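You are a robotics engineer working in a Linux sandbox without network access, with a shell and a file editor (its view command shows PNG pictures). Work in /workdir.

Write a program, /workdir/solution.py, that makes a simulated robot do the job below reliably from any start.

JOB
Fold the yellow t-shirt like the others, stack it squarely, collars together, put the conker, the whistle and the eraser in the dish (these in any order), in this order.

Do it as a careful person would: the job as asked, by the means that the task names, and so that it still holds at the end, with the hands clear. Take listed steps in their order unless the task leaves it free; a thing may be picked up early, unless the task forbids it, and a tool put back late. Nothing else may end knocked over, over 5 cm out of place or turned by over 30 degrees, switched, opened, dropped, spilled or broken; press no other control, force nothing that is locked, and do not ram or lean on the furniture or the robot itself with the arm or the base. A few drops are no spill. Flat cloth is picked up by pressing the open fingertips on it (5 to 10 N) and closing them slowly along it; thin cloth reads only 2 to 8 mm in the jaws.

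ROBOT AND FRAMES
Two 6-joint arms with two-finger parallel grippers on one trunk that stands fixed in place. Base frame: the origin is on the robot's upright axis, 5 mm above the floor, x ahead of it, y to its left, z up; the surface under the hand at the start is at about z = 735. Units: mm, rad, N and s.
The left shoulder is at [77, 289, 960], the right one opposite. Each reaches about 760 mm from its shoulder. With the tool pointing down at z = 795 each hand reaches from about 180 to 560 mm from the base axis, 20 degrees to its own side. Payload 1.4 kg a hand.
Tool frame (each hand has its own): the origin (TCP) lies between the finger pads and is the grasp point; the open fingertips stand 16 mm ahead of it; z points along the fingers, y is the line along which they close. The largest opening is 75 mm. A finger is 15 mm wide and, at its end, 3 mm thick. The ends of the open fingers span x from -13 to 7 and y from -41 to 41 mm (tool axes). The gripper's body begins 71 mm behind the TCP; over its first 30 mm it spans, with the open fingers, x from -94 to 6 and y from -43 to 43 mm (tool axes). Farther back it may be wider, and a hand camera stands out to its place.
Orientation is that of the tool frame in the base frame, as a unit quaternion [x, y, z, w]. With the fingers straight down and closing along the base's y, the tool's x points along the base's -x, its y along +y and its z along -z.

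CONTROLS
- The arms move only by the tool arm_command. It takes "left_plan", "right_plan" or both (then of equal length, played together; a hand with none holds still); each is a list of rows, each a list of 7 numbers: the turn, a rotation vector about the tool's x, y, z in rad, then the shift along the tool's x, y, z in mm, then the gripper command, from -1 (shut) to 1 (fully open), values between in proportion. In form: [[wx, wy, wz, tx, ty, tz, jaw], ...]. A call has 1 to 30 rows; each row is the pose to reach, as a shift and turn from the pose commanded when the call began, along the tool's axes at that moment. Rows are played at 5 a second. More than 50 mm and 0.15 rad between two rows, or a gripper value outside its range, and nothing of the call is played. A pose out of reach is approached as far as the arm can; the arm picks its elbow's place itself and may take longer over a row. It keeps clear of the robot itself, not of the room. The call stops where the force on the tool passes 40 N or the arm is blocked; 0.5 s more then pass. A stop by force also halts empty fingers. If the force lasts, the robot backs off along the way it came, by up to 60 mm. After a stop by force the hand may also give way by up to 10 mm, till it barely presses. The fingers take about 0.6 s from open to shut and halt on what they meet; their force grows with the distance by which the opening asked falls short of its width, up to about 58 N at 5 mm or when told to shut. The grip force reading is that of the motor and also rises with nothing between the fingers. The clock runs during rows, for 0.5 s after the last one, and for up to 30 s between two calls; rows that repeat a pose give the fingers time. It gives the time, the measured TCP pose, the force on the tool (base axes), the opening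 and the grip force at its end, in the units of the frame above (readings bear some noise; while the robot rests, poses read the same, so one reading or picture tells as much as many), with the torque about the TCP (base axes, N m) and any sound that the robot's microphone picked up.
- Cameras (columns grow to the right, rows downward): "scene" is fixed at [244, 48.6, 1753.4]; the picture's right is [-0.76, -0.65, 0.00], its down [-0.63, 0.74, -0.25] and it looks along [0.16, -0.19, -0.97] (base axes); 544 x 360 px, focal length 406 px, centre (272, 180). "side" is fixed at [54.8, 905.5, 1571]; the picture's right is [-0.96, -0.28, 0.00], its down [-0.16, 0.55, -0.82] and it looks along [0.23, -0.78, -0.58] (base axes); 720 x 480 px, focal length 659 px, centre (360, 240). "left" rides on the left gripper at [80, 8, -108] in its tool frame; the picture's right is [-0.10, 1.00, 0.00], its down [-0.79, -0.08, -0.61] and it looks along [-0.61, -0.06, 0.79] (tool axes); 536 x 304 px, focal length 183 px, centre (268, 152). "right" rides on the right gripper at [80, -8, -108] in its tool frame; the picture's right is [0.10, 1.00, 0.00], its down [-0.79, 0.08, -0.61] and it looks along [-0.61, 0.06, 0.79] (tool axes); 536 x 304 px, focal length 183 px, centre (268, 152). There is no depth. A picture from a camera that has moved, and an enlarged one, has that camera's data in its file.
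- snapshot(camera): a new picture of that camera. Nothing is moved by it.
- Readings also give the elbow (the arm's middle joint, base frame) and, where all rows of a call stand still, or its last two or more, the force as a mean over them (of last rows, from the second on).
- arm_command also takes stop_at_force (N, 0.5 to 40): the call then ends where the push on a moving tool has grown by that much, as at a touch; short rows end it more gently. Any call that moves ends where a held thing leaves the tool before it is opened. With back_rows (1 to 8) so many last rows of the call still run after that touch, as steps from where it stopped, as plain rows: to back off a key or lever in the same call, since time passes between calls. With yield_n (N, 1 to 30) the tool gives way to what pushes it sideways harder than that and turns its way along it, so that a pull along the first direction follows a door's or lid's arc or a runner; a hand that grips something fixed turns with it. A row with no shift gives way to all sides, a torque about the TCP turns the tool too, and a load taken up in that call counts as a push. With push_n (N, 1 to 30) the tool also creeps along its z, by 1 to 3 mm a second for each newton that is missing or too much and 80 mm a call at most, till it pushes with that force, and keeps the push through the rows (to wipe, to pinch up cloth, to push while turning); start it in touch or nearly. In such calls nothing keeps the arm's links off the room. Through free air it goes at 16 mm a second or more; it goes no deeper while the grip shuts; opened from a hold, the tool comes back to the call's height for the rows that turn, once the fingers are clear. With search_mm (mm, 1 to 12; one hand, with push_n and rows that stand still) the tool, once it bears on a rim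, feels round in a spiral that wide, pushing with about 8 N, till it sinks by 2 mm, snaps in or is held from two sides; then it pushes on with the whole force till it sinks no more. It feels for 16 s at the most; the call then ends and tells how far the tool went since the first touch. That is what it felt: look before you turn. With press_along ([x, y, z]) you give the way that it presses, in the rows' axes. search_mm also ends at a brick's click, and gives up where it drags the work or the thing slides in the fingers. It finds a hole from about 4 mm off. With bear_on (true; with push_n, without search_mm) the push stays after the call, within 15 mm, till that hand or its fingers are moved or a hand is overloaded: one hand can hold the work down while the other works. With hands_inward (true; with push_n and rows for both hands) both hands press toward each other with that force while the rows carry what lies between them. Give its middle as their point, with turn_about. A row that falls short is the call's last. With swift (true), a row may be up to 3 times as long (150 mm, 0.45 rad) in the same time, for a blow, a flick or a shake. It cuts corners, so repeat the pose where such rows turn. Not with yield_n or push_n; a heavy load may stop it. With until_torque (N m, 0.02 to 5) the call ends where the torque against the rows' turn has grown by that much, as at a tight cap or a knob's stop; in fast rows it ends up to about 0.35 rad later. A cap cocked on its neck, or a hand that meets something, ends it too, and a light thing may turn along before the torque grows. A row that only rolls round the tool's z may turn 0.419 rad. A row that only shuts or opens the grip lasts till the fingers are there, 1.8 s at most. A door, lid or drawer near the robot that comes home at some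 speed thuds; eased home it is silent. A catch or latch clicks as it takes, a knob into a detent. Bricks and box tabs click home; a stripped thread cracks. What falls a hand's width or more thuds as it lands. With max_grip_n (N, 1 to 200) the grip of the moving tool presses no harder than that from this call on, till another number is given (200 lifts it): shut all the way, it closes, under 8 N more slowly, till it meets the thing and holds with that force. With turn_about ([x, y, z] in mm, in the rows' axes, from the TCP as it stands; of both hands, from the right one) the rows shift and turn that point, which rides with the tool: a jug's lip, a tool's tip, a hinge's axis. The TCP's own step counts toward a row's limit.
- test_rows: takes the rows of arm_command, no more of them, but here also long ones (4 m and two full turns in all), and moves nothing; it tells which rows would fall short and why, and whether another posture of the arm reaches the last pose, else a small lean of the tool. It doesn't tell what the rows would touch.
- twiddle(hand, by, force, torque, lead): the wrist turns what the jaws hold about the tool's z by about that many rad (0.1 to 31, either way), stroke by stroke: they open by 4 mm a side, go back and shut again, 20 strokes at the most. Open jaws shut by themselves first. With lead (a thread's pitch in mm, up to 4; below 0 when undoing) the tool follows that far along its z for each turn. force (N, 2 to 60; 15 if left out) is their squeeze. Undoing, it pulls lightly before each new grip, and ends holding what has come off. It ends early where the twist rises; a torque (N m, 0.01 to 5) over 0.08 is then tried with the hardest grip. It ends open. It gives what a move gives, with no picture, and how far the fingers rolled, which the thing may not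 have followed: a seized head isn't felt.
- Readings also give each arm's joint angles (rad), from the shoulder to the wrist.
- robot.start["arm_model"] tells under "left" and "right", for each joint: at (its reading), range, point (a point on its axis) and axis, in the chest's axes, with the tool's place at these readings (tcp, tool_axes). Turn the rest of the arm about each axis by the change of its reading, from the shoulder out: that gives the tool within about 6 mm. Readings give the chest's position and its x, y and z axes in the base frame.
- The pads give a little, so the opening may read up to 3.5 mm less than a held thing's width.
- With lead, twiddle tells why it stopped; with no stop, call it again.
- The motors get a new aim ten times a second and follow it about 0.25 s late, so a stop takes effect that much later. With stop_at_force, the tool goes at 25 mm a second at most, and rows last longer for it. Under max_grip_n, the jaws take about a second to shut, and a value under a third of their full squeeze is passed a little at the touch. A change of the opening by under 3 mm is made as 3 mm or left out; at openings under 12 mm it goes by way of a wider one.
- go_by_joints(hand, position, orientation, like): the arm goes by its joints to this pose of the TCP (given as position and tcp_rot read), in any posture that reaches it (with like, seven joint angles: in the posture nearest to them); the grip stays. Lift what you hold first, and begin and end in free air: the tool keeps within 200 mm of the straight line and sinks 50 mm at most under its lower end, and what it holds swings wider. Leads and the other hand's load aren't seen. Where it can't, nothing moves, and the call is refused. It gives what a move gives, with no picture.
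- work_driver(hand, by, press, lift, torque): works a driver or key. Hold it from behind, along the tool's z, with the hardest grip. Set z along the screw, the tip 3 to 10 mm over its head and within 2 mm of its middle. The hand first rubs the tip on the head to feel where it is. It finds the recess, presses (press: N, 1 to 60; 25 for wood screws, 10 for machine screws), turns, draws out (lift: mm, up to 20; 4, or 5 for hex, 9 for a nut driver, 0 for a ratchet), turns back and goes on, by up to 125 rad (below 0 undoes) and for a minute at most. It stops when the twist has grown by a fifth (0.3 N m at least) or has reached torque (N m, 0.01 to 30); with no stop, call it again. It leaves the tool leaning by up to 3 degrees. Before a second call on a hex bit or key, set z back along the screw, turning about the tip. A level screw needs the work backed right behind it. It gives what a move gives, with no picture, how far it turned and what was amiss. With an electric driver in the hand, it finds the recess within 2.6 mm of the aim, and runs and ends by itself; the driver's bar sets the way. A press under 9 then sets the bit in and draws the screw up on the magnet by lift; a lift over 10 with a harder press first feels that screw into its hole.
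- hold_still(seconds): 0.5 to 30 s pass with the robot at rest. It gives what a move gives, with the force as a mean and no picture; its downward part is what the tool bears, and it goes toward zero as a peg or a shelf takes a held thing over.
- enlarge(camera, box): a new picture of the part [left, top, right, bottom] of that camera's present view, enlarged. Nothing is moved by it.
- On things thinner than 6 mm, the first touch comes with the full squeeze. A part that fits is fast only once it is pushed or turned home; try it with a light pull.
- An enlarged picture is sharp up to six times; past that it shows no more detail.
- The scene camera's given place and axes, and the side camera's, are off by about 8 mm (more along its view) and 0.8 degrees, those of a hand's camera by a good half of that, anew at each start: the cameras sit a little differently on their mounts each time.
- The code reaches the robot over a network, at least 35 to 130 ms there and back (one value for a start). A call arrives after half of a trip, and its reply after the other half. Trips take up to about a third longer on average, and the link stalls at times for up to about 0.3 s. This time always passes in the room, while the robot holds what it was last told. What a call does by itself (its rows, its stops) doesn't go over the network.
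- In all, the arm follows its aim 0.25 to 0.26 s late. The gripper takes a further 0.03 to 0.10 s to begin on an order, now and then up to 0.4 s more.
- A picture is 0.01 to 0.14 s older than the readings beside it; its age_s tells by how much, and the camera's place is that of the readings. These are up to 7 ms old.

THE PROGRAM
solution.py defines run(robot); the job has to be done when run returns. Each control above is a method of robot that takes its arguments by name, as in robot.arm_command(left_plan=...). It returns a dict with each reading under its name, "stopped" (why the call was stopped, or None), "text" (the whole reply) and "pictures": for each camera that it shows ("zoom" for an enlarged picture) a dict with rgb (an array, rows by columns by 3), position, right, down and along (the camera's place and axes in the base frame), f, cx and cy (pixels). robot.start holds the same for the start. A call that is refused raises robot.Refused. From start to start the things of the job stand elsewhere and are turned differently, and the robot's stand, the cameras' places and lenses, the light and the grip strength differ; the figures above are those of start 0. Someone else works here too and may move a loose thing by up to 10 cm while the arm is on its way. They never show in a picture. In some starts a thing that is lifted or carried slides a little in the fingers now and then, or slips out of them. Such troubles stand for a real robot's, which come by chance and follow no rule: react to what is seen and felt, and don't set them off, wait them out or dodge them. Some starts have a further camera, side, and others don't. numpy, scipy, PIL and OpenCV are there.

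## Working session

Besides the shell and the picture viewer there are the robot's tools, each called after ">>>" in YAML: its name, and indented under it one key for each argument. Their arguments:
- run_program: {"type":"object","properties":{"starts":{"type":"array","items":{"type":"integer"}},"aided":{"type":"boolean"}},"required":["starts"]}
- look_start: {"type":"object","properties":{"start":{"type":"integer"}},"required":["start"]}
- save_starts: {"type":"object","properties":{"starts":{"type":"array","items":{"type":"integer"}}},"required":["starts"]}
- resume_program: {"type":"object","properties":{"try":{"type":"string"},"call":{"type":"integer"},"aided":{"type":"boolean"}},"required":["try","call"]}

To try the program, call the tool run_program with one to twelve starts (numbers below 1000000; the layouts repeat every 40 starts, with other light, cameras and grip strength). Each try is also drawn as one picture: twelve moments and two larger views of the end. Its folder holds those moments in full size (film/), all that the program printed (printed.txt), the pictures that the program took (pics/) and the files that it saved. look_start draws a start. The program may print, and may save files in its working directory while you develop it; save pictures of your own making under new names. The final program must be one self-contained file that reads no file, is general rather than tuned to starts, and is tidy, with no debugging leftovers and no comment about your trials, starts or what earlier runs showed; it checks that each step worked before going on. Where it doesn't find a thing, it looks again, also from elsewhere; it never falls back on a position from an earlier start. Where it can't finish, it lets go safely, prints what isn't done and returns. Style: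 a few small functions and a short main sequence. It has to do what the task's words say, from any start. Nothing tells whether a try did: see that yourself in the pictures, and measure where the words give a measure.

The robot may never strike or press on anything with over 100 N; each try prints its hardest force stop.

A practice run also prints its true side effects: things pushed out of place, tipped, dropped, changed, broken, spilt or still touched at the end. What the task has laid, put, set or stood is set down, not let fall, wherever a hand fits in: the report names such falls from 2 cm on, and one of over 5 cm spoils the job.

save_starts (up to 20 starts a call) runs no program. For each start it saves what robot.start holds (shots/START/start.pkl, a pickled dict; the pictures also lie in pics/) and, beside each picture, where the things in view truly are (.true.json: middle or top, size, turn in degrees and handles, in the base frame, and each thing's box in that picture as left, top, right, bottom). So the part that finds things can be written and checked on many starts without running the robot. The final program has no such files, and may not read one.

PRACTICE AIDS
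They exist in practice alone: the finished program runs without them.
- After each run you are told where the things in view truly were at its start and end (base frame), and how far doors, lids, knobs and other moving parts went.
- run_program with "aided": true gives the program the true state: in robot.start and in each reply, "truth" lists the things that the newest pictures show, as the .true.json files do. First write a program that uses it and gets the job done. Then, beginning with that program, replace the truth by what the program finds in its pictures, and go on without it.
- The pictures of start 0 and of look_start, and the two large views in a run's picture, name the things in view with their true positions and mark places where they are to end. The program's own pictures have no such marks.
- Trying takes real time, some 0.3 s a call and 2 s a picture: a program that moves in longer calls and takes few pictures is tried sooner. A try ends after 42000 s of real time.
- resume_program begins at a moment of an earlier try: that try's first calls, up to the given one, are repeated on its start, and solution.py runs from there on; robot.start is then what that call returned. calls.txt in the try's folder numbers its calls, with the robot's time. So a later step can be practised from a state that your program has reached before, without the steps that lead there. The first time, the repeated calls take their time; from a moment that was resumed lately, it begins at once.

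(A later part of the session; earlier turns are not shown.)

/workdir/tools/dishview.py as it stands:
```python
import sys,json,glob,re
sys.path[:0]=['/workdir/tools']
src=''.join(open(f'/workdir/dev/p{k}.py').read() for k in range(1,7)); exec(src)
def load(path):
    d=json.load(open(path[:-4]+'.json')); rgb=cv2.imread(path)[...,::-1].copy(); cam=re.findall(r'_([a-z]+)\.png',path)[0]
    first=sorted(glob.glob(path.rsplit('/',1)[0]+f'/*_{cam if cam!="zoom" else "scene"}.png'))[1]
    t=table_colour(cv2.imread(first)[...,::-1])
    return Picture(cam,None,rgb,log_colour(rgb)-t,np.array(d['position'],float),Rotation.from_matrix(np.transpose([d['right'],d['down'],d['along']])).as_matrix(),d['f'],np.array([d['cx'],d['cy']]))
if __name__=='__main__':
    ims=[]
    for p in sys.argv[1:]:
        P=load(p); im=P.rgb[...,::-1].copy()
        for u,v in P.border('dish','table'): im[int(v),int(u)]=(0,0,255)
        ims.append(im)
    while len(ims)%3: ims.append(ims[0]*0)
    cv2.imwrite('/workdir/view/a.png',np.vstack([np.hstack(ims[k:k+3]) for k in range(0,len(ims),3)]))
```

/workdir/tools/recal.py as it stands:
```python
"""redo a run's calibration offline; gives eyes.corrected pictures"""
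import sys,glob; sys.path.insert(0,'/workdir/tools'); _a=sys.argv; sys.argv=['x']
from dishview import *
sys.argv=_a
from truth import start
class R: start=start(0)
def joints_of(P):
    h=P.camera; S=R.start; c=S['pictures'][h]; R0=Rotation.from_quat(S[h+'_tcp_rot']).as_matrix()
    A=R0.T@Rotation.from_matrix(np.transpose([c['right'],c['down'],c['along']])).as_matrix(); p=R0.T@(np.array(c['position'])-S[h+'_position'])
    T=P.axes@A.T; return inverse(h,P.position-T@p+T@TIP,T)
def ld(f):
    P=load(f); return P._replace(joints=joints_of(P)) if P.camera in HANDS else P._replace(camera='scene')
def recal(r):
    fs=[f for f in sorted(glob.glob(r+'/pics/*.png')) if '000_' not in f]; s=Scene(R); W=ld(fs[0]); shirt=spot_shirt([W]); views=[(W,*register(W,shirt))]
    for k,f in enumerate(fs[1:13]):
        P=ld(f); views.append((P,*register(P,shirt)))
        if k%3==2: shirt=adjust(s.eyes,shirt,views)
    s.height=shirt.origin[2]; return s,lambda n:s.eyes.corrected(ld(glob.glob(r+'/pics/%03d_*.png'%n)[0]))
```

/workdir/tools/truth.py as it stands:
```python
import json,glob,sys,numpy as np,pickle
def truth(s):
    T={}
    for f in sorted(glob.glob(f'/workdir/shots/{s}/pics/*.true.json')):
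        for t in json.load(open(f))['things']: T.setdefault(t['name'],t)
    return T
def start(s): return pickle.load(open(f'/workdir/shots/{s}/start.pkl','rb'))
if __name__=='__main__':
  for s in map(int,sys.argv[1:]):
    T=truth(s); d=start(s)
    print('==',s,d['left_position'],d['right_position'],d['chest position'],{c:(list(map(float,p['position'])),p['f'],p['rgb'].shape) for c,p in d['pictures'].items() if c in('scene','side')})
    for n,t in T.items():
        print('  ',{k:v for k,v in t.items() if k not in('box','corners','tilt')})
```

```bash
cd /workdir && cat dev/p3.py dev/p4.py
```

```text
# ---------------------------------------------------------------- getting ready

def ready_pose(hand):
    return Pose(np.array([370.0, 330.0 * SIDE[hand], 995.0]), tool_axes(5 * SIDE[hand], 20))


def parked_pose(hand):
    return Pose(np.array([130.0, 620.0 * SIDE[hand], 995.0]), tool_axes(78 * SIDE[hand], 20))


def get_ready(body, hands=HANDS):
    body.swing(**{hand: ready_pose(hand) for hand in hands})


def park(body, hands=HANDS):
    """Take the hands out of the scene camera's view of the work."""
    hands = [hand for hand in hands if distance(body.arms[hand].tip, parked_pose(hand).tip) > 40]
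    if hands:
        get_ready(body, hands)
        body.swing(**{hand: parked_pose(hand) for hand in hands})


def look_round(eyes, hands):
    """Pictures of the table from the hands, each held high at three places."""
    body = eyes.body
    for hand in hands:
        get_ready(body, [hand])
        for bearing in np.array([0, -25, -50]) * SIDE[hand]:
            tip = MOUNT[hand] + 380 * level(bearing) - 20 * UP
            body.swing(**{hand: body.arms[hand].leaned(tip, tool_axes(bearing, -15), OPEN)})
            yield eyes.look(hand)
        park(body, [hand])


# Views of the spread shirt: the fingertips in its frame, then the tool's heading and tilt.
GAUGE_VIEWS = {
    "left": [(250, 0, 200, 0, 0), (120, 0, 150, 0, -15), (250, -100, 150, -30, 20),
             (330, -94, 60, 0, 40), (215, 0, 60, -60, 20), (215, 0, 60, 60, 0)],
    "right": [(100, -250, 200, 45, 20), (150, -330, 120, 0, 0), (150, -330, 120, 120, 0),
              (100, -250, 120, 70, 10), (215, -190, 90, 45, 40), (60, -110, 90, 75, 40)],
}


def calibrate(body, eyes):
    """Find the shirt, and learn from it how the arms and the cameras are off."""
    park(body)
    picture = eyes.take("scene")
    shirt = spot_shirt([picture]) or spot_shirt([picture, *look_round(eyes, HANDS)])
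    if not shirt:
        raise Trouble("no spread yellow t-shirt is to be seen")
    views = [(picture, *register(picture, shirt))]
    for hand, arm in body.arms.items():
        get_ready(body, [hand])
        for count, (*place, heading, tilt) in enumerate(GAUGE_VIEWS[hand]):
            body.glide(240, **{hand: arm.leaned(shirt.at(*place), tool_axes(heading, tilt), OPEN)})
            picture = eyes.take(hand)
            views.append((picture, *register(picture, shirt)))
            if count % 3 == 2:
                shirt = adjust(eyes, shirt, views)
        park(body, [hand])
    return shirt


# ---------------------------------------------------------------- what else is on the table

def rectangle(length, width):
    return mirrored([(-length / 2, width / 2), (length / 2, width / 2)])


Kind = namedtuple("Kind", "length width height colour")
PILE = Kind(222, 180, 62, "green")
DISH = Kind(125, 105, 28, "dish")
DISH_LINES = {("dish", "ground"): dotted(rectangle(DISH.length, DISH.width), DISH.height - 2)}
DISH_FLOOR = 4.0
THING_COUNT = 3
THING_HEIGHT = 22.0
GRASP_HEIGHT = 4.0
TRUNK_FRONT = 172.0


class Scene:
    """What has been seen on the table: the shirt while it lies spread, the pile, the dish and the small things."""

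    def __init__(self, robot):
        self.body = Body(robot)
        self.eyes = Eyes(self.body)
        self.height, self.pile_height = TABLE_HEIGHT, PILE.height
        self.shirt = self.pile = self.dish = None
        self.things, self.grasps_tried = [], []

    def find(self, picture, kind):
        """The frame, on the table, of the pile or the dish; None if the picture doesn't show it whole."""
        for blob in picture.blobs(kind.colour, self.height + 0.85 * kind.height):
            if abs(blob.length - kind.length) < 22 and abs(blob.width - kind.width) < 22:
                return Frame(blob.frame.at(0, 0, -0.85 * kind.height), blob.frame.heading)
        return None

    def find_things(self, picture):
        """The brown, red and pink patches in reach that lie in the dish, or near it with table all round them."""
        bare, ring = picture.mask("table") | picture.mask("dish"), 38 * RING[None]
        near = [blob for blob in picture.blobs("warm", self.height + THING_HEIGHT / 2)
                if blob.width > 12 and 20 < blob.length < 150 and distance(blob.core, self.dish.origin) < 480
                and any(arm.stretch(blob.core) < 640 for arm in self.body.arms.values())]
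        return [blob._replace(points=thinned(blob.points, 4)) for blob in near
                if self.in_dish(blob) or blob.length < 105 and picture.sample(bare, blob.core + ring).mean() > 0.25]

    def in_dish(self, thing):
        return np.all(np.abs(self.dish.local(thing.core)[:2]) < [DISH.length / 2, DISH.width / 2])

    def loose(self):
        return [thing for thing in self.things if not self.in_dish(thing)]

    def room_round(self, point):
        return min((distance(point, thing.core) for thing in self.things), default=np.inf)

    def off_shirt(self, pose):
        """How far the fingers' ends keep from the spread shirt as they close."""
        if not self.shirt:
            return np.inf
        swept = self.shirt.local(pose.tip + dotted(rectangle(14, pose.jaw), 0)[::7] @ pose.axes.T)
        return -max(cv2.pointPolygonTest(np.float32(SHIRT), point, True) for point in swept[:, :2].tolist())

    def note(self, picture):
        self.pile = self.find(picture, PILE) or self.pile
        self.dish = self.find(picture, DISH) or self.dish
        return self.pile and self.dish

    def survey(self, expected=0):
        """Look over the table; from the hands too if the pile, the dish or so many loose things aren't seen."""
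        park(self.body)
        if not any(map(self.note, chain([self.eyes.look("scene")], look_round(self.eyes, HANDS[::-1])))):
            raise Trouble("the pile or the dish is not to be seen")
        park(self.body)
        close = self.eyes.close_up(self.dish.origin + [60, 130, 0], 330)
        self.note(close)
        self.things = []
        for picture in chain([close], look_round(self.eyes, HANDS[::-1])):
            self.things += [thing for thing in self.find_things(picture) if self.room_round(thing.core) > 25]
            if len(self.loose()) >= expected or len(self.things) >= THING_COUNT:
                break
        self.things = sorted(self.things, key=lambda thing: (self.in_dish(thing), thing.width))[-THING_COUNT:]
        park(self.body)

    def obstacles(self):
        """Points on top of what a hand must not touch."""
        top = np.array(list(product(np.linspace(-0.5, 0.5, 13), np.linspace(-0.5, 0.5, 11), [1])))
        pile = self.pile.world(top * [PILE.length + 20, PILE.width + 30, self.pile_height])
        dish = self.dish.world(dotted(rectangle(DISH.length - 6, DISH.width - 6), DISH.height)[::5])
        return np.vstack([pile, dish, *(thing.points + THING_HEIGHT / 2 * UP for thing in self.things)])


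class Floor(Chart):
    """How far each place on the table is from its edge, and from all on it but the small things and the shirt."""

    def __init__(self, scene):
        super().__init__(Frame(np.array([500.0, 50.0, scene.height]), 0.0), 400, 550, 2.0)
        free = np.uint8(self.share(scene.eyes.look("scene"), "table") > 0.5)
        cv2.fillPoly(free, [self.cells(scene.shirt.world(dotted(SHIRT, 0)))], 1)
        for thing in scene.things:
            cv2.circle(free, self.cells(thing.frame.origin).tolist(), 15, 1, -1)
        self.room = self.step * cv2.distanceTransform(np.uint8(shrunk(grown(free, 4), 4)), cv2.DIST_L2, 5)

    def room_at(self, points):
        column, row = self.cells(points).T
        return self.room[row, column]


def clearance(pose, obstacles, held=()):
    """How far the hand, and the points it holds, keep from the trunk, the obstacles and all under them."""
    half = pose.jaw / 2
    one_side = [(-2, half, -4, 6), (-8, half + 4, -25, 10), (-22, half + 12, -55, 20),
                (-84, 15, -102, 18), (-84, 45, -102, 18), (-48, 45, -102, 18), (-12, 45, -102, 18)]
    balls = np.array([*one_side, *np.multiply(one_side, [1, -1, 1, 1]), (*BOOM, 30), *((*point, 1) for point in held)])
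    centres = pose.tip + balls[:, :3] @ pose.axes.T
    apart = centres[:, None] - obstacles
    apart[..., 2] = np.maximum(apart[..., 2], 0)
    return (np.minimum(np.sqrt((apart**2).sum(axis=2).min(axis=1)), centres[:, 0] - TRUNK_FRONT) - balls[:, 3]).min()


def best(options, otherwise):
    """The choice with the highest merit, of (merit, choice) pairs."""
    if not options:
        raise Trouble(otherwise)
    return max(options, key=lambda option: option[0])[1]


def lowest(axes):
    """How far over a surface the fingertips must stay for the hand's camera to clear it."""
    return max(46 - (axes @ BOOM)[2], 0)


def let_go(scene):
    """Lower what the hands hold, open them and lift them clear."""
    body = scene.body
    holding = [arm for arm in body.arms.values() if arm.jaw == 0 and arm.gap > EMPTY]
    if holding:
        with_cloth = body.left.jaw == body.right.jaw == 0
        near_pile = with_cloth and any(distance(arm.tip[:2], scene.pile.origin[:2]) < 280 for arm in holding)
        height = scene.height + 10 + near_pile * scene.pile_height
        with suppress(Trouble):
            body.glide(80, **{arm.hand: arm.above(arm.goal, min(height + lowest(arm.goal.axes) - arm.tip[2], 0))
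                              for arm in holding})
    for hand, arm in body.arms.items():
        with suppress(Trouble):
            body.glide(**{hand: [arm.goal._replace(jaw=min(arm.gap + 15, OPEN), press=0.0)] * 2})
    with suppress(Trouble):
        body.glide(**{hand: arm.above(arm.goal, np.clip(950 - arm.tip[2], 0, 130)) for hand, arm in body.arms.items()})
```

```bash
cd /workdir && cat dev/p5.py dev/p6.py
```

```text
# ---------------------------------------------------------------- moving the small things

GRASP_TURNS = np.array([angle for angle in range(0, 360, 15) if angle % 180 not in (60, 120)])  # not corner to corner


def plan_grasp(scene, thing, handicaps):
    """The arm, pose and tilt for taking a thing at its thickest place; a grasp that has failed is avoided."""
    obstacles, options = scene.obstacles(), []
    tried = [pose.axes for pose in scene.grasps_tried if distance(pose.tip, thing.core) < 25]
    for hand, heading in product(handicaps, thing.frame.heading + GRASP_TURNS):
        arm, frame = scene.body.arms[hand], Frame(thing.core, heading)
        along, across, _ = frame.local(thing.points).T
        band = across[abs(along) < abs(along).min() + 9]
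        tip = frame.at(-2, (band.max() + band.min()) / 2, GRASP_HEIGHT - THING_HEIGHT / 2)
        unfit = handicaps[hand] + np.ptp(band) / 3 + np.ptp(across) / 6
        unfit += 5 * sum(axes[:, 1] @ level(heading + 90) > 0.8 for axes in tried)
        for tilt, off_trunk, spare in product((0, 10, -10, 20, -20, 30, 37), (0, 12, 24), (36, 20)):
            axes = turn([0, np.radians(off_trunk), 0]) @ tool_axes(heading, tilt)
            if arm.reaches(tip, axes, 0.12) and lowest(axes) < GRASP_HEIGHT:
                pose = Pose(tip, axes, min(np.ptp(band) + spare, OPEN))
                room = min(clearance(pose._replace(jaw=jaw), obstacles) for jaw in (pose.jaw, np.ptp(band)))
                awkward = abs(tilt) / 10 + off_trunk / 2 + abs(arm.solve(tip, axes)[5] - arm.joints[5])
                awkward += np.interp(scene.off_shirt(pose), (-4, 6), (30, 0))
                options.append((min(room, 2 * room, 10) + spare / 5 - unfit - awkward, (arm, pose, tilt)))
    return best(options, "a small thing is out of reach")


def see_again(scene, thing, hand):
    """The thing as a hand sees it; as it was known, if from there it runs together with another."""
    apart = [(distance(other.points, thing.core).min(), other) for other in scene.find_things(scene.eyes.look(hand))]
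    seen = best([(-gap, other) for gap, other in apart if gap < 15], "a small thing is no longer where it was")
    return thing if seen.length + seen.width > thing.length + thing.width + 35 else seen


def approach(scene, thing, handicaps):
    """Bring a hand over a thing and look at it from there: (the thing as now seen, arm, grasp, tilt)."""
    body = scene.body
    arm, pose, tilt = plan_grasp(scene, thing, handicaps)
    scene.grasps_tried.append(pose)
    get_ready(body, [arm.hand])
    for _ in range(3):
        body.swing(**{arm.hand: arm.above(pose, 140)})
        body.glide(**{arm.hand: arm.above(pose, 55)})
        thing = see_again(scene, thing, arm.hand)
        hovering, (_, pose, tilt) = pose, plan_grasp(scene, thing, {arm.hand: 0})
        if np.linalg.norm(turn_of(pose.axes @ hovering.axes.T)) < 0.8:
            break
        body.glide(**{arm.hand: arm.above(hovering, 140)})
    else:
        body.swing(**{arm.hand: arm.above(pose, 140)})
    return thing, arm, pose, tilt


def as_held(thing, tip, axes):
    """A grasped thing's points in the tool's axes; the jaws square it, unless they take it nearly end to end."""
    skew = (thing.frame.heading - heading_of(axes[:, 1])) % 180 - 90
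    return (thinned(thing.points, 6) - tip) @ turn(UP * np.radians(skew if abs(skew) < 60 else 0)) @ axes


def take(scene, thing, handicaps):
    """Grasp a thing with the hand that suits best after its handicap: (arm, tilt, the thing in the tool's axes)."""
    scene.things = [other for other in scene.things if other is not thing]
    thing, arm, pose, tilt = approach(scene, thing, handicaps)
    shut = pose._replace(jaw=0)
    scene.body.glide(80, **{arm.hand: [arm.above(pose, 40), *arm.landing(pose), pose, pose, shut, shut]})
    if arm.gap < THIN:
        raise Trouble("the fingers missed a small thing")
    if distance(arm.tip, pose.tip) > 25:
        raise Trouble("the hand was pushed aside in taking a small thing")
    return arm, tilt, as_held(thing, arm.tip if distance(arm.tip, pose.tip) > 7 else pose.tip, pose.axes)


def plan_setting(scene, arm, tilt, held, spots):
    """The pose that sets what is held on one of the spots, given as (point, merit), where there is room."""
    middle = (held.min(axis=0) + held.max(axis=0)) / 2
    obstacles, options = scene.obstacles(), []
    spots = sorted(((point, merit + np.interp(scene.room_round(point), (0, 25, 65), (-70, 0, 20)))
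                    for point, merit in spots), key=lambda spot: spot[1])
    for (point, merit), angle, more in product(spots[-20:], range(0, 360, 15), (0, 12, -12, 24)):
        axes = tool_axes(scene.dish.heading + angle, tilt + more)
        pose = Pose(point + THING_HEIGHT / 2 * UP - axes @ middle, axes, arm.gap + 10)
        if tilt + more < 38 and arm.reaches(pose.tip, axes, 0.12):
            awkward = abs(more) / 6 + np.ptp(held @ axes.T @ level(scene.dish.heading + 90)) / 3
            options.append((min(clearance(pose, obstacles, held), 8) + merit - awkward, pose))
    return best(options, "no place for a small thing is in reach")


def carry_over(scene, arm, end, held):
    """Carry what is held to above a pose, no higher than needed to clear all that is on the way."""
    obstacles = scene.obstacles()
    tips = np.linspace(np.r_[arm.goal.tip[:2], end.tip[2]], end.tip, 16)
    joints = np.linspace(arm.joints, arm.solve(end.tip, end.axes), 16) + arm.offsets
    way = [Pose(tip, forward(arm.hand, own)[1], 0) for tip, own in zip(tips, joints)]
    for height in (40, 60, 85, 110, 135):
        raised = [arm.above(pose, height) for pose in way]
        if min(clearance(pose._replace(jaw=arm.gap), obstacles, held) for pose in raised) > 14:
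            break
    scene.body.glide(100, **{arm.hand: [raised[0], *raised]})
    if arm.gap < THIN:
        raise Trouble("a small thing slipped out of the fingers")


def set_down(body, arm, pose):
    shut = pose._replace(jaw=0)
    down = [arm.above(shut, 36), *arm.landing(shut), shut, shut._replace(press=1.5)]
    body.glide(70, **{arm.hand: [*down, pose, pose, pose, arm.above(pose, 50)]})
    body.glide(**{arm.hand: arm.above(pose, 140)})


def dish_spots(dish, thing):
    """Places in the dish with their merits: long things go best side by side at one end, a round one at the other."""
    dish, is_long = Frame(dish.origin, dish.heading % 180), thing.length > 1.4 * thing.width
    slots = [(-18, -19, is_long), (-18, 19, is_long), (31, 0, not is_long)]
    return [(dish.at(along + ahead, left + aside, DISH_FLOOR), 28 * suits - np.hypot(ahead, aside) / 3)
            for (along, left, suits), ahead, aside in product(slots, (-4, 0, 4), (-4, 0, 4))]


def set_in_dish(scene, arm, tilt, held, spots):
    """Carry what is held over the dish, see from there where the dish is, and set it in."""
    pose = plan_setting(scene, arm, tilt, held, spots)
    for _ in range(3):
        carry_over(scene, arm, pose, held)
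        was, scene.dish = scene.dish, relocate([scene.eyes.look(arm.hand)], DISH_LINES, scene.dish) or scene.dish
        shift = scene.dish.world(was.local(pose.tip)) - pose.tip
        moved = np.linalg.norm(shift) > 35  # less is taken for the cameras' error, and split between them
        pose = arm.leaned(pose.tip + (shift if moved else shift / 2), pose.axes, pose.jaw)
        if not moved:
            break
    set_down(scene.body, arm, pose)


def set_on_table(scene, arm, tilt, held, spots):
    """Set what is held on one of the spots, far enough from the other things to be told from them."""
    spots = [(point, merit + min(scene.room_round(point), 100))
             for point, merit in spots if arm.stretch(point) < EASY_STRETCH]
    pose = plan_setting(scene, arm, tilt, held, spots)
    carry_over(scene, arm, pose, held)
    set_down(scene.body, arm, pose)


@contextmanager
def attempt(scene):
    """A move of a small thing; if it goes wrong, the hands let go, so that it can be tried again."""
    try:
        yield
    except Trouble as trouble:
        print("Trying again, as", trouble)
        let_go(scene)


def fill_dish(scene, free):
    """Put the small things in the dish, looking anew after each; a hand too far from it passes them on."""
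    handicaps = {hand: 15 * (arm.stretch(scene.dish.origin) > 520) for hand, arm in scene.body.arms.items()}
    passing_spots = [(free.at(*shift), 0) for shift in product((-40, 0, 40), repeat=2)]
    placed = 0
    for count in range(12):
        scene.survey(THING_COUNT - placed)
        loose = sorted(scene.loose(), key=lambda thing: distance(thing.core, scene.dish.origin))
        if not loose:
            break
        thing = loose[(count - placed) % len(loose)]
        with attempt(scene):
            arm, tilt, held = take(scene, thing, handicaps)
            if handicaps[arm.hand]:
                set_on_table(scene, arm, tilt, held, passing_spots)
            else:
                set_in_dish(scene, arm, tilt, held, dish_spots(scene.dish, thing))
                placed += 1
    else:
        scene.survey()
    if scene.loose() or max(placed, len(scene.things)) < THING_COUNT:
        raise Trouble("not all of them are seen to lie in it")


# ---------------------------------------------------------------- holding cloth

# A place in the shirt's pattern; the tool's heading against the shirt's, its tilt, its cant and its opening;
# how far the hand moves toward the hem as it closes; and the least that the jaws read with all layers in them.
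Grip = namedtuple("Grip", "along left heading tilt cant jaw sweep least")
PINCH_FORCE = 7.5


def canted(axes, cloth, angle):
    """The tool turned so that the finger on the collar's side stands lower."""
    return turn(level(cloth.heading + 90) * np.radians(angle)) @ axes


def cloth_pose(scene, arm, cloth, grip):
    """The pose nearest to a grip that is in reach and clear of all else."""
    tip, obstacles, options = cloth.at(grip.along, grip.left, 2), scene.obstacles(), []
    for askew, tilt in product(range(-50, 51, 5), range(0, 45, 2)):
        pose = Pose(tip, canted(tool_axes(cloth.heading + grip.heading + askew, tilt), cloth, grip.cant), grip.jaw)
        if arm.reaches(tip, pose.axes, 0.08):
            awkward = abs(askew) / 3 + abs(tilt - grip.tilt) / 2 + max(tilt - 38, 0)
            options.append((2 * min(clearance(pose, obstacles), 8) - awkward, pose))
    return best(options, f"the {arm.hand} hand cannot reach the shirt")


def hover(scene, cloth, lines, grips):
    """Bring the hands over their grips, and follow the cloth if they see it elsewhere: (cloth, poses)."""
    body = scene.body
    for _ in range(3):
        poses = {hand: cloth_pose(scene, arm, cloth, grips[hand]) for hand, arm in body.arms.items()}
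        get_ready(body)
        body.swing(**{hand: arm.above(poses[hand], 130) for hand, arm in body.arms.items()})
        seen = relocate([scene.eyes.look(hand) for hand in HANDS], lines, cloth) or cloth
        if all(distance(seen.at(*grip[:2]), cloth.at(*grip[:2])) < 25 for grip in grips.values()):
            return cloth, poses
        cloth = seen
    raise Trouble("the shirt does not stay in one place")


def close_on(body, cloth, grips, poses, force):
    """Press the open fingertips on the cloth, close them slowly along it, and ease off.

    Where one finger stands on the table and one on the cloth, the cant grows as they close, so that both bear.
    """
    paths = {}
    for hand, pose in poses.items():
        sweep, paths[hand] = -grips[hand].sweep * level(cloth.heading), body.arms[hand].landing(pose)
        for part in (*np.linspace(0, 1, 7), 1):
            axes = canted(pose.axes, cloth, 4 * grips[hand].cant * part**2)
            paths[hand].append(Pose(pose.tip + part * sweep, axes, (1 - part) * pose.jaw, force))
    try:
        body.glide(80, **paths)
    except Trouble:  # cloth that slides between the closing fingers may stop the move
        body.glide(80, **{hand: path[-1:] * 4 for hand, path in paths.items()})
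    body.glide(**{hand: body.arms[hand].above(body.arms[hand].goal, 3) for hand in poses})


def pinch(scene, cloth, lines, grips):
    """Take hold of the cloth with both hands; a hand that got too little of it tries again."""
    body = scene.body
    cloth, poses = hover(scene, cloth, lines, grips)
    for count in range(3):
        body.glide(200, **{hand: body.arms[hand].above(pose, 14 if count else 40) for hand, pose in poses.items()})
        close_on(body, cloth, grips, poses, PINCH_FORCE + count)
        poses = {hand: pose for hand, pose in poses.items()
                 if body.arms[hand].gap < (grips[hand].least if count < 2 else EMPTY)}
        if not poses:
            return cloth
        body.glide(**{hand: [pose._replace(jaw=jaw, press=PINCH_FORCE / 2) for jaw in np.linspace(0, pose.jaw, 4)]
                      for hand, pose in poses.items()})
        poses = {hand: pose._replace(jaw=min(pose.jaw + 10, OPEN)) for hand, pose in poses.items()}
    raise Trouble("the fingers got no hold of the shirt")


def carry_cloth(body, speed, *pairs):
    body.follow(speed, *pairs)
    if min(body.left.gap, body.right.gap) < EMPTY:
        raise Trouble("the shirt slipped out of the fingers")


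def release(body):
    """Open both hands a little and draw them back along the fingers, then up."""
    paths = {}
    for hand, arm in body.arms.items():
        pose = arm.goal._replace(jaw=25)
        back = arm.leaned(pose.tip - 35 * pose.axes[:, 2], pose.axes)
        paths[hand] = [pose, pose, back, arm.leaned(back.tip + 90 * UP - 20 * level(arm.bearing(back.tip)), back.axes)]
    body.glide(100, **paths)
    get_ready(body, ["right"])
    park(body)


# ---------------------------------------------------------------- the fold across

CROSS_FOLD = 230  # from the hem
HANG = 208  # how far the doubled shirt hangs below the hands
SIDE_GRIPS = {hand: Grip(CROSS_FOLD, 142 * side, 85, 15, 0, 50, 0, EMPTY) for hand, side in SIDE.items()}
EDGE_GRIPS = {"left": Grip(CROSS_FOLD + 14, 92, 0, 32, 0, 55, 0, 3), "right": Grip(422, 77, 90, 30, 2.5, 70, 29, 3)}
DOUBLED = mirrored([(CROSS_FOLD, 167), *SHIRT[1:5], (398, 166), (438, 166), *SHIRT[7:12]])
DOUBLED_LINES = {("yellow", "table"): dotted(DOUBLED, 6), ("print", "yellow"): dotted(APPLE, 10)}


def covered(doubled, points):
    along, left, _ = doubled.local(points).T
    return (along > CROSS_FOLD - 50) & (along < 495) & (abs(left) < 290)


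def plan_doubled(scene, floor, places):
    """Where to lay the shirt doubled, with its collar to the right: on free table, in easy reach of both hands."""
    left, right, options = scene.body.left, scene.body.right, []
    footprint = np.array(list(product(range(CROSS_FOLD, 490, 15), range(-100, 261, 20), [0])))
    shoulder = EDGE_GRIPS["right"]
    for x, y, heading in product(range(440, 621, 10), range(-60, 241, 10), range(-100, -49, 10)):
        doubled = Frame(Frame(np.array([x, y, scene.height]), heading).at(-shoulder.along, -shoulder.left), heading)
        first, last = (doubled.at(along, SIDE_GRIPS["right"].left) for along in (CROSS_FOLD + HANG, CROSS_FOLD))
        strains = [2 * (right.stretch(doubled.at(*shoulder[:2])) - 595), right.stretch(last) - 620, 2 * (285 - last[0]),
                   2 * (285 - first[0]), left.stretch(doubled.at(*EDGE_GRIPS["left"][:2])) - 490]
        in_the_way = sum(covered(doubled, thing.core) for thing in scene.things)
        no_room = max(15 * in_the_way - np.sum(~covered(doubled, places + [0, 15, 0])), 0)
        cost = np.sum(np.maximum(strains, 0) ** 2) / 40 + 4 * np.sum(floor.room_at(doubled.world(footprint)) == 0)
        options.append((y / 100 - abs(heading + 80) / 10 - cost - 25 * in_the_way - 6 * no_room, doubled))
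    return best(options, "there is no room for folding")


def make_room(scene):
    """Choose the place for the doubled shirt, and set aside the small things that lie there."""
    floor, shirt = Floor(scene), scene.shirt
    grid = np.array(list(product(range(270, 500, 20), range(-400, 200, 20), [scene.height])))
    places = grid[(floor.room_at(grid) > 28) & (shirt.local(grid)[:, 1] < -290) & (scene.pile.local(grid)[:, 1] > 0)]
    doubled = plan_doubled(scene, floor, places)
    places = places[~covered(doubled, places + [0, 15, 0])]
    merits = (np.minimum(floor.room_at(places), 45) / 3 + np.minimum(distance(places, scene.pile.origin), 220) / 8
              - distance(places, scene.dish.origin) / 100)
    for count in range(6):
        in_the_way = [thing for thing in scene.loose() if covered(doubled, thing.core)]
        if not in_the_way or not len(places):
            break
        handicaps = {hand: 20 * np.mean(arm.stretch(places) > EASY_STRETCH) for hand, arm in scene.body.arms.items()}
        with attempt(scene):
            set_on_table(scene, *take(scene, in_the_way[count % len(in_the_way)], handicaps), zip(places, merits))
        scene.survey()
    return doubled


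def bring_near(scene):
    """Slide the shirt with the left fingertips till the right hand reaches its side."""
    body, left, shirt = scene.body, scene.body.left, scene.shirt
    for _ in range(3):
        too_far = body.right.stretch(shirt.at(*SIDE_GRIPS["right"][:2])) - 632
        if too_far < 0:
            break
        start, shift = shirt.at(170, -110, 2), (1.25 * too_far + 30) * level(-125)
        first, last = (left.leaned(tip, tool_axes(left.bearing(start)), OPEN) for tip in (start, start + shift))
        get_ready(body, ["left"])
        body.glide(200, left=left.above(first, 40))
        body.glide(80, left=[*left.landing(first), first._replace(press=5), last._replace(press=5), last,
                             left.above(last, 60)])
        park(body)
        expected = Frame(shirt.origin + 0.8 * shift, shirt.heading)
        shirt = relocate([scene.eyes.look("scene")], SHIRT_LINES, expected) or expected
    scene.shirt = shirt


def fold_across(scene, doubled):
    """Lift the shirt by its middle, so that it hangs double, and lay it down with the hem half underneath."""
    body = scene.body
    shirt, scene.shirt = pinch(scene, scene.shirt, SHIRT_LINES, SIDE_GRIPS), None
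    askew = {hand: heading_of(-arm.goal.axes[:, 0]) - shirt.heading for hand, arm in body.arms.items()}

    def pair(frame, along, height, lean):
        headings = {"left": max(frame.heading + askew["left"], -40), "right": max(frame.heading + askew["right"], 70)}
        return {hand: arm.leaned(frame.at(along, SIDE_GRIPS[hand].left, height), tool_axes(headings[hand]), by=lean)
                for hand, arm in body.arms.items()}

    collar = CROSS_FOLD + HANG + 16
    start, end = Frame(shirt.at(CROSS_FOLD, 0), shirt.heading), Frame(doubled.at(collar, 0), doubled.heading)
    last = pair(doubled, CROSS_FOLD + 14, 10, 38)
    last["right"] = body.right.above(last["right"], lowest(last["right"].axes))
    carry_cloth(body, 160, pair(start, 0, 110, 50), *(pair(frame, 0, HANG + 45, 65) for frame in start.toward(end, 5)))
    carry_cloth(body, 110, pair(end, 0, HANG, 65), pair(end, 80 - HANG, 80, 55), last)
    release(body)
    seen = (relocate([scene.eyes.close_up(doubled.at(335, 0), 290)], DOUBLED_LINES, doubled)
            or relocate(list(look_round(scene.eyes, ["left"])), DOUBLED_LINES, doubled))
    if not seen:
        raise Trouble("the fold across did not come out flat")
    return seen


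# ---------------------------------------------------------------- the sides, folded under on the pile

FOLDED_HEIGHT = 44.0
# The left hand's way over the pile: toward the collar, to the left, and above the pile's top.
WAY = np.array([(-86.0, 154, 340), (-86, -88, 170), (-90, 15, 88), (-94, 73, 28)])
SHOULDER_IN = 23  # the right hand's way lies this much to the right of it


def edge_pair(body, frame, span, height, roll):
    """The hands on the left edge's fold line; the left one rolls about that line, so its pleat isn't twisted."""
    left, tip, tilt = body.left, frame.at(0, 0, height), EDGE_GRIPS["left"].tilt
    rolled = [turn(level(frame.heading) * np.radians(-angle)) @ tool_axes(frame.heading, tilt)
              for angle in np.arange(roll, 92, 2)]
    stretched = turn(UP * np.radians(left.bearing(tip) - frame.heading + 90 - tilt)) @ rolled[-1]
    axes = next((axes for axes in rolled if left.reaches(tip, axes, 0.08)), stretched if roll > 50 else rolled[0])
    aloft = np.clip((height - 120) / 110, 0, 1)
    shoulder = frame.at(span, -SHOULDER_IN, height - 10 * aloft)
    return {"left": left.leaned(tip, axes),
            "right": body.right.leaned(shoulder, tool_axes(frame.heading + 80, 14 + 12 * aloft))}


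def way_over(body, pile, span):
    """The left hand's way over the pile, with its outermost points drawn in till both hands reach them."""
    way = WAY + PILE.height * UP
    while body.right.stretch(pile.world(way[0] + [span, 0, 0])) > FULL_STRETCH - 5 and way[0, 1] > way[3, 1]:
        way[0, 1] -= 2
    while body.left.stretch(pile.world(way[1])) > FULL_STRETCH and way[1, 1] < way[2, 1]:
        way[1] += [0, 2, 0.7]
    return way


def fold_onto_pile(scene, doubled):
    """Hang the doubled shirt from its left edge, trail its right side onto the pile, and come back over it."""
    body, left, right, pile = scene.body, scene.body.left, scene.body.right, scene.pile
    pinch(scene, doubled, DOUBLED_LINES, EDGE_GRIPS)
    span = distance(left.goal.tip, right.goal.tip) + 10
    way = way_over(body, pile, span)
    start = Frame(np.r_[left.goal.tip[:2], scene.height], doubled.heading)
    over = [Frame(pile.at(along, across), pile.heading) for along, across, _ in way]
    flight = [edge_pair(body, frame, span, way[0, 2] + 10, 15 * k) for k, frame in enumerate(start.toward(over[0], 5))]
    laying = [edge_pair(body, frame, span, height, 60) for frame, height in zip(over, way[:, 2])]
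    carry_cloth(body, 150, *(edge_pair(body, start, span, height, 0) for height in (110, 230)), *flight)
    carry_cloth(body, 60, *laying[:1] * 3)
    carry_cloth(body, 100, laying[1])
    carry_cloth(body, 100, *laying[2:])
    parted = right.goal._replace(jaw=14)
    body.glide(60, right=[parted, parted, right.leaned(parted.tip + 34 * level(pile.heading), parted.axes)])
    release(body)
    scene.pile_height += FOLDED_HEIGHT


def pat_flat(scene):
    """Press the folded shirt's bulging side down with the right fingertips."""
    body, arm, pile, path = scene.body, scene.body.right, scene.pile, []
    for along in (-75, -25, 30):
        pose = arm.leaned(pile.at(along, -28, PILE.height + FOLDED_HEIGHT / 2), tool_axes(pile.heading, 30), 60)
        path += [arm.above(pose, 45), pose, pose._replace(press=3), pose, arm.above(pose, 45)]
    get_ready(body, ["right"])
    body.swing(right=arm.above(path[0], 60))
    body.glide(100, right=[*path, arm.above(path[-1], 60)])
    park(body)


def lies_square(scene):
    """Whether the folded shirt's edges are seen within 25 mm of the pile's."""
    picture = scene.eyes.close_up(scene.pile.at(0, 0, scene.pile_height), 230)
    blobs = [blob for blob in picture.blobs("yellow", scene.height + PILE.height + FOLDED_HEIGHT / 2)
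             if distance(blob.core, scene.pile.origin) < 150]
    if not blobs:
        return False
    points = scene.pile.local(blobs[0].points)[:, :2]
    edges = np.array([points.max(axis=0), -points.min(axis=0)])
    return np.abs(edges - [PILE.length / 2 + 4, PILE.width / 2 + 4]).max() < 25


def run(robot):
    scene = Scene(robot)
    steps = ["folding and stacking the t-shirt", "putting the conker, the whistle and the eraser in the dish"]
    try:
        scene.shirt = calibrate(scene.body, scene.eyes)
        scene.height = scene.shirt.origin[2]
        scene.survey(THING_COUNT)
        place = make_room(scene)
        bring_near(scene)
        doubled = fold_across(scene, place)
        scene.survey()
        fold_onto_pile(scene, doubled)
        pat_flat(scene)
        if not lies_square(scene):
            print("Not done: the t-shirt is on the pile, but its edges are not seen to lie square with it.")
        del steps[0]
        fill_dish(scene, free=Frame(doubled.at(420, -40), doubled.heading))
    except (Trouble, robot.Refused) as trouble:
        print(f"Not done: {', and '.join(steps)}; {trouble}.")
        with suppress(Trouble, robot.Refused):
            let_go(scene)
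            for hand in HANDS[::-1]:
                park(scene.body, [hand])
```

```bash
cd /workdir && cat tools/views.py; echo ------; cat tools/views2.py; ls /tmp/x | head -50; ls runs | tail -50
```

```text
"""cache registered gauge + first hover views"""
import sys,os,pickle; sys.path.insert(0,'/workdir/tools')
from recal import *
for r in sys.argv[1:]:
  try:
    fs=[f for f in sorted(glob.glob(r+'/pics/*.png')) if '000_' not in f]; s=Scene(R); W=ld(fs[0]); shirt=spot_shirt([W]); views=[(W,*register(W,shirt))]
    for k,f in enumerate(fs[1:13]):
        P=ld(f); views.append((P,*register(P,shirt)))
        if k%3==2: shirt=adjust(s.eyes,shirt,views)
    N=lambda f:int(f.split('/')[-1][:3])
    i=next(k for k in range(13,len(fs)) if 'left' in fs[k] and 'right' in fs[k+1] and N(fs[k+1])-N(fs[k])==1)
    j=max(k for k in range(i) if 'scene' in fs[k]); a=relocate([s.eyes.corrected(W)],SHIRT_LINES,shirt); b=relocate([s.eyes.corrected(ld(fs[j]))],SHIRT_LINES,shirt)
    for f in fs[i:i+2]:
        P=ld(f); pos,ax,cov=register(s.eyes.corrected(P),b); views.append((P,a.local(b.world(pos)),turn(UP*np.radians(b.heading-a.heading))@ax,cov))
    fe={h:see_finger_ends([v[0] for v in views[:13] if v[0].camera==h]) for h in HANDS}
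    pickle.dump(([(tuple(v[0]._replace(rgb=None,colour=None)),*v[1:]) for v in views],tuple(shirt),fe,distance(a.origin,b.origin)),open('/tmp/x/'+r.split('/')[-1]+'.pkl','wb'))
  except Exception as e: print(r,repr(e)[:60])
------
import sys,os,pickle; sys.path.insert(0,'/workdir/tools')
from recal import *
import dishview as D
np.set_printoptions(precision=1,suppress=True,linewidth=200)
def res(s,shirt,v):
    P,pos,ax,cov=v; C=s.eyes.corrected(P); A=turn(UP*np.radians(shirt.heading))@ax; p=shirt.world(pos); tip=forward(P.camera,P.joints+s.body.arms[P.camera].offsets)[0]
    return np.r_[p+A@C.axes.T@(tip-C.position)-tip,np.degrees(turn_of(A@C.axes.T))]
def get(f):
    V,sh,fe,slid=pickle.load(open(f,'rb')); D.see_finger_ends=lambda p:fe[p[0].camera]; return [(Picture(*v[0]),*v[1:]) for v in V],Frame(*sh),slid
if __name__=='__main__':
  A=[];B=[]
  for f in sorted(glob.glob('/tmp/x/*.pkl')):
    V,sh,slid=get(f); s=Scene(R); sh=adjust(s.eyes,adjust(s.eyes,sh,V[:13]),V[:13]); a=np.array([res(s,sh,v) for v in V[1:]]); o=s.body.right.offsets
    sh2=adjust(s.eyes,sh,V[:13]+V[14:]); b=np.array([res(s,sh2,v) for v in V[1:]]); A.append(a); B.append(b)
    q=inverse('right',np.array([510,80,sh.origin[2]]),tool_axes(0,30))-o; d=forward('right',q+s.body.right.offsets)[0]-forward('right',q+o)[0]-(sh2.at(200,-150)-sh.at(200,-150))
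    print(int(f[-7:-4])%40,round(slid),'L',a[12,:3].round(),'R',a[13,:3].round(),'after',b[13,:3].round(),'change at pinch 2',d.round())
  for X in(A,B): print(np.c_[np.median(X,axis=0),1.48*np.median(abs(X-np.median(X,axis=0)),axis=0)[:,:3]])
047_start700.pkl
047_start701.pkl
047_start702.pkl
047_start703.pkl
051_start724.pkl
051_start725.pkl
051_start727.pkl
051_start728.pkl
051_start729.pkl
051_start730.pkl
051_start731.pkl
051_start732.pkl
051_start733.pkl
051_start734.pkl
051_start735.pkl
052_start736.pkl
052_start737.pkl
052_start738.pkl
052_start739.pkl
052_start740.pkl
052_start741.pkl
052_start742.pkl
052_start743.pkl
052_start744.pkl
052_start745.pkl
052_start746.pkl
052_start747.pkl
053_start748.pkl
053_start750.pkl
053_start751.pkl
053_start752.pkl
053_start753.pkl
053_start754.pkl
053_start755.pkl
053_start756.pkl
053_start758.pkl
053_start759.pkl
051_start724
051_start725
051_start726
051_start727
051_start728
051_start729
051_start730
051_start731
051_start732
051_start733
051_start734
051_start735
052_start736
052_start737
052_start738
052_start739
052_start740
052_start741
052_start742
052_start743
052_start744
052_start745
052_start746
052_start747
053_start748
053_start749
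053_start750
053_start751
053_start752
053_start753
053_start754
053_start755
053_start756
053_start757
053_start758
053_start759
054_start749
055_start749
056_start749
057_start749
059_start747
059_start749
059_start787
059_start789
060_start747
061_start787
062_start28
063_start754
064_start733
065_start729
```

```bash
cd /workdir && cat tools/recal.py; echo -----; head -c 600 tools/dishview.py; echo; time python3 tools/views2.py
```

```text
"""redo a run's calibration offline; gives eyes.corrected pictures"""
import sys,glob; sys.path.insert(0,'/workdir/tools'); _a=sys.argv; sys.argv=['x']
from dishview import *
sys.argv=_a
from truth import start
class R: start=start(0)
def joints_of(P):
    h=P.camera; S=R.start; c=S['pictures'][h]; R0=Rotation.from_quat(S[h+'_tcp_rot']).as_matrix()
    A=R0.T@Rotation.from_matrix(np.transpose([c['right'],c['down'],c['along']])).as_matrix(); p=R0.T@(np.array(c['position'])-S[h+'_position'])
    T=P.axes@A.T; return inverse(h,P.position-T@p+T@TIP,T)
def ld(f):
    P=load(f); return P._replace(joints=joints_of(P)) if P.camera in HANDS else P._replace(camera='scene')
def recal(r):
    fs=[f for f in sorted(glob.glob(r+'/pics/*.png')) if '000_' not in f]; s=Scene(R); W=ld(fs[0]); shirt=spot_shirt([W]); views=[(W,*register(W,shirt))]
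    for k,f in enumerate(fs[1:13]):
        P=ld(f); views.append((P,*register(P,shirt)))
        if k%3==2: shirt=adjust(s.eyes,shirt,views)
    s.height=shirt.origin[2]; return s,lambda n:s.eyes.corrected(ld(glob.glob(r+'/pics/%03d_*.png'%n)[0]))
-----
import sys,json,glob,re
sys.path[:0]=['/workdir/tools']
src=''.join(open(f'/workdir/dev/p{k}.py').read() for k in range(1,7)); exec(src)
def load(path):
    d=json.load(open(path[:-4]+'.json')); rgb=cv2.imread(path)[...,::-1].copy(); cam=re.findall(r'_([a-z]+)\.png',path)[0]
    first=sorted(glob.glob(path.rsplit('/',1)[0]+f'/*_{cam if cam!="zoom" else "scene"}.png'))[1]
    t=table_colour(cv2.imread(first)[...,::-1])
    return Picture(cam,None,rgb,log_colour(rgb)-t,np.array(d['position'],float),Rotation.from_matrix(np.transpose([d['right'],d['down'],d['along']])).as_matrix(),d['f'],np.array(
20 0 L [-5.  2. -9.] R [-0. -3. -1.] after [-0. -2. -0.] change at pinch 2 [-0. -1. -1.]
21 120 L [-4.  4. -9.] R [-0. -0.  2.] after [-0. -0.  1.] change at pinch 2 [ 0. -0.  0.]
22 0 L [ 1. -1. -1.] R [ 1. -1. -3.] after [ 1. -0. -2.] change at pinch 2 [-0. -0. -1.]
23 97 L [ -5.   5. -10.] R [ 1. -0.  1.] after [ 1. -0.  1.] change at pinch 2 [ 0. -0.  0.]
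4 85 L [ 7. -7.  4.] R [-1. -1. -0.] after [-1. -0. -0.] change at pinch 2 [ 0. -0. -0.]
5 34 L [ 4. -4.  5.] R [ 3. -5. -1.] after [ 3. -4. -0.] change at pinch 2 [ 0. -0. -1.]
7 0 L [-2.  6. -6.] R [ 2. -1. -0.] after [ 1. -0. -0.] change at pinch 2 [ 0. -0.  0.]
8 34 L [ 5. -6.  4.] R [-3. -4. -0.] after [-2. -3. -0.] change at pinch 2 [-0. -1. -1.]
9 0 L [ 0.  0. -2.] R [2. 1. 1.] after [2. 1. 1.] change at pinch 2 [0. 0. 1.]
10 39 L [ -5.   4. -12.] R [-1.  0. -0.] after [-1.  0.  0.] change at pinch 2 [ 0. -0. -0.]
11 22 L [ 6. -5.  3.] R [-4. -4. -5.] after [-3. -2. -3.] change at pinch 2 [-1. -1. -3.]
12 0 L [ 2. -5.  0.] R [-1. -2. -3.] after [-1. -1. -2.] change at pinch 2 [-1. -1. -2.]
13 30 L [ 4. -6.  3.] R [-3.  1.  1.] after [-2.  1.  1.] change at pinch 2 [-1.  0.  0.]
14 0 L [-0.  3. -0.] R [ 1.  0. -2.] after [ 1.  0. -1.] change at pinch 2 [-0. -0. -1.]
15 106 L [-3.  4. -7.] R [-0. -1.  2.] after [-0. -1.  2.] change at pinch 2 [ 0. -0.  0.]
16 0 L [-0. -1. -1.] R [-4. -2. -2.] after [-3. -0. -1.] change at pinch 2 [-1. -1. -2.]
17 0 L [ 1.  2. -0.] R [ 1. -1. -2.] after [ 1. -1. -2.] change at pinch 2 [-0. -0. -1.]
18 0 L [ 1. -0. -1.] R [-5.  4. -1.] after [-4.  3. -1.] change at pinch 2 [-1.  1.  0.]
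19 147 L [-5.  2. -6.] R [ 3.  1. -1.] after [ 2.  1. -1.] change at pinch 2 [ 0.  0. -0.]
20 0 L [-4. -0. -8.] R [-0. -3. -1.] after [-0. -1. -1.] change at pinch 2 [-0. -1. -1.]
21 117 L [-5.  4. -9.] R [-0. -2.  2.] after [-0. -2.  2.] change at pinch 2 [ 0. -0.  0.]
22 0 L [ 2. -2. -1.] R [ 2. -2. -2.] after [ 2. -1. -1.] change at pinch 2 [ 0. -1. -1.]
23 96 L [ -5.   6. -10.] R [0. 0. 1.] after [-0.  0.  1.] change at pinch 2 [ 0. -0.  0.]
24 140 L [-4.  5. -5.] R [ 2. -0.  0.] after [ 2. -0.  0.] change at pinch 2 [ 0.  0. -0.]
25 0 L [ 1. -2. -1.] R [ 2.  0. -2.] after [ 2.  0. -1.] change at pinch 2 [ 0. -0. -0.]
26 85 L [ 6. -6.  5.] R [-4. -3.  3.] after [-4. -2.  3.] change at pinch 2 [-0. -0. -0.]
27 0 L [ 1.  2. -0.] R [-10.   3.   1.] after [-8.  2.  0.] change at pinch 2 [-2.  1.  1.]
28 46 L [ 5. -3.  5.] R [ 0. -4.  0.] after [ 1. -3.  0.] change at pinch 2 [-0. -1. -0.]
30 50 L [ 5. -8.  5.] R [ 1. -4. -1.] after [ 1. -3. -1.] change at pinch 2 [ 0. -1. -1.]
31 60 L [ -5.   6. -14.] R [1. 1. 0.] after [1. 1. 0.] change at pinch 2 [ 0. -0.  0.]
32 136 L [-6.  3. -8.] R [ 0. -1.  2.] after [ 0. -1.  2.] change at pinch 2 [ 0. -0.  0.]
33 0 L [1. 1. 1.] R [ 2. -1. -2.] after [ 2. -0. -1.] change at pinch 2 [ 0. -0. -1.]
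34 0 L [ 1.  1. -0.] R [-9.  6. -2.] after [-8.  4. -2.] change at pinch 2 [-2.  2.  1.]
35 92 L [-4.  3. -8.] R [ 2. -3.  2.] after [ 2. -3.  2.] change at pinch 2 [ 0. -0.  0.]
36 96 L [ -6.   5. -10.] R [ 0. -0.  2.] after [ 0. -0.  1.] change at pinch 2 [ 0. -0.  0.]
38 47 L [-5.  3. -9.] R [-0.  0.  0.] after [-0.  0.  0.] change at pinch 2 [ 0. -0.  0.]
39 0 L [-2.  6. 10.] R [-9.  6.  2.] after [-6.  5.  1.] change at pinch 2 [-1.  1.  2.]
[[-0.3  0.8 -0.1 -0.1 -0.1  0.1  1.   0.8  1. ]
 [ 1.7 -0.5  0.8 -0.2 -0.5  0.1  0.5  2.   0.7]
 [ 0.2  0.9  0.3  0.3  0.3  0.4  0.6  0.7  0.6]
 [-0.5  1.2 -1.9  0.1  0.1 -0.3  0.4  0.9  0.7]
 [-0.1 -1.3  0.2  0.1 -0.   0.4  0.6  0.6  0.7]
 [ 0.7 -1.6  0.5 -0.2 -0.2 -0.5  0.7  0.7  0.7]
 [-0.7 -0.6  1.5 -0.1 -0.1 -0.1  0.7  0.5  0.8]
 [-2.3  2.9  2.6 -0.  -0.5 -0.   1.4  1.5  1.2]
 [-1.8  1.5 -0.3 -0.  -0.2 -0.6  0.6  0.6  0.8]
 [-0.2 -0.3 -0.7 -0.1 -0.1 -0.3  0.7  0.5  0.4]
 [-0.5  2.3 -0.7 -0.1 -0.1  0.8  0.6  0.7  1.3]
 [ 1.2 -2.8 -2.  -0.7  0.   0.2  0.6  1.1  1. ]
 [-0.3  1.5 -1.  -0.9 -0.2 -0.3  5.7  4.1  8.1]
 [ 0.1 -0.7 -0.1 -0.4  0.  -0.   2.2  1.9  1.7]]
[[-0.4  0.8 -0.1 -0.1 -0.1  0.1  1.1  0.8  1. ]
 [ 1.7 -0.6  0.7 -0.2 -0.5  0.   0.5  2.   0.8]
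 [ 0.1  1.   0.3  0.3  0.3  0.4  0.7  0.7  0.7]
 [-0.5  1.2 -1.9  0.1  0.1 -0.3  0.4  0.9  0.8]
 [-0.2 -1.4  0.2  0.1 -0.   0.4  0.6  0.6  0.7]
 [ 0.8 -1.6  0.5 -0.2 -0.2 -0.5  0.7  0.7  0.7]
 [-0.6 -0.4  1.3 -0.  -0.1 -0.1  1.   0.6  0.7]
 [-2.   3.   2.5  0.  -0.5 -0.1  1.3  1.4  0.8]
 [-2.   1.6 -0.6  0.  -0.2 -0.7  0.7  0.8  1. ]
 [-0.3 -0.2 -0.8 -0.  -0.1 -0.3  0.7  0.6  0.5]
 [-0.5  2.7 -0.7 -0.1 -0.1  0.8  0.7  1.   1.3]
 [ 0.9 -2.6 -2.  -0.6 -0.   0.2  0.9  1.4  1.2]
 [ 0.   1.5 -1.  -0.9 -0.2 -0.3  6.3  4.   8. ]
 [-0.  -0.3 -0.  -0.3  0.1  0.   1.8  1.2  1.4]]
real	0m49.972s
user	0m50.133s
sys	0m0.036s
```

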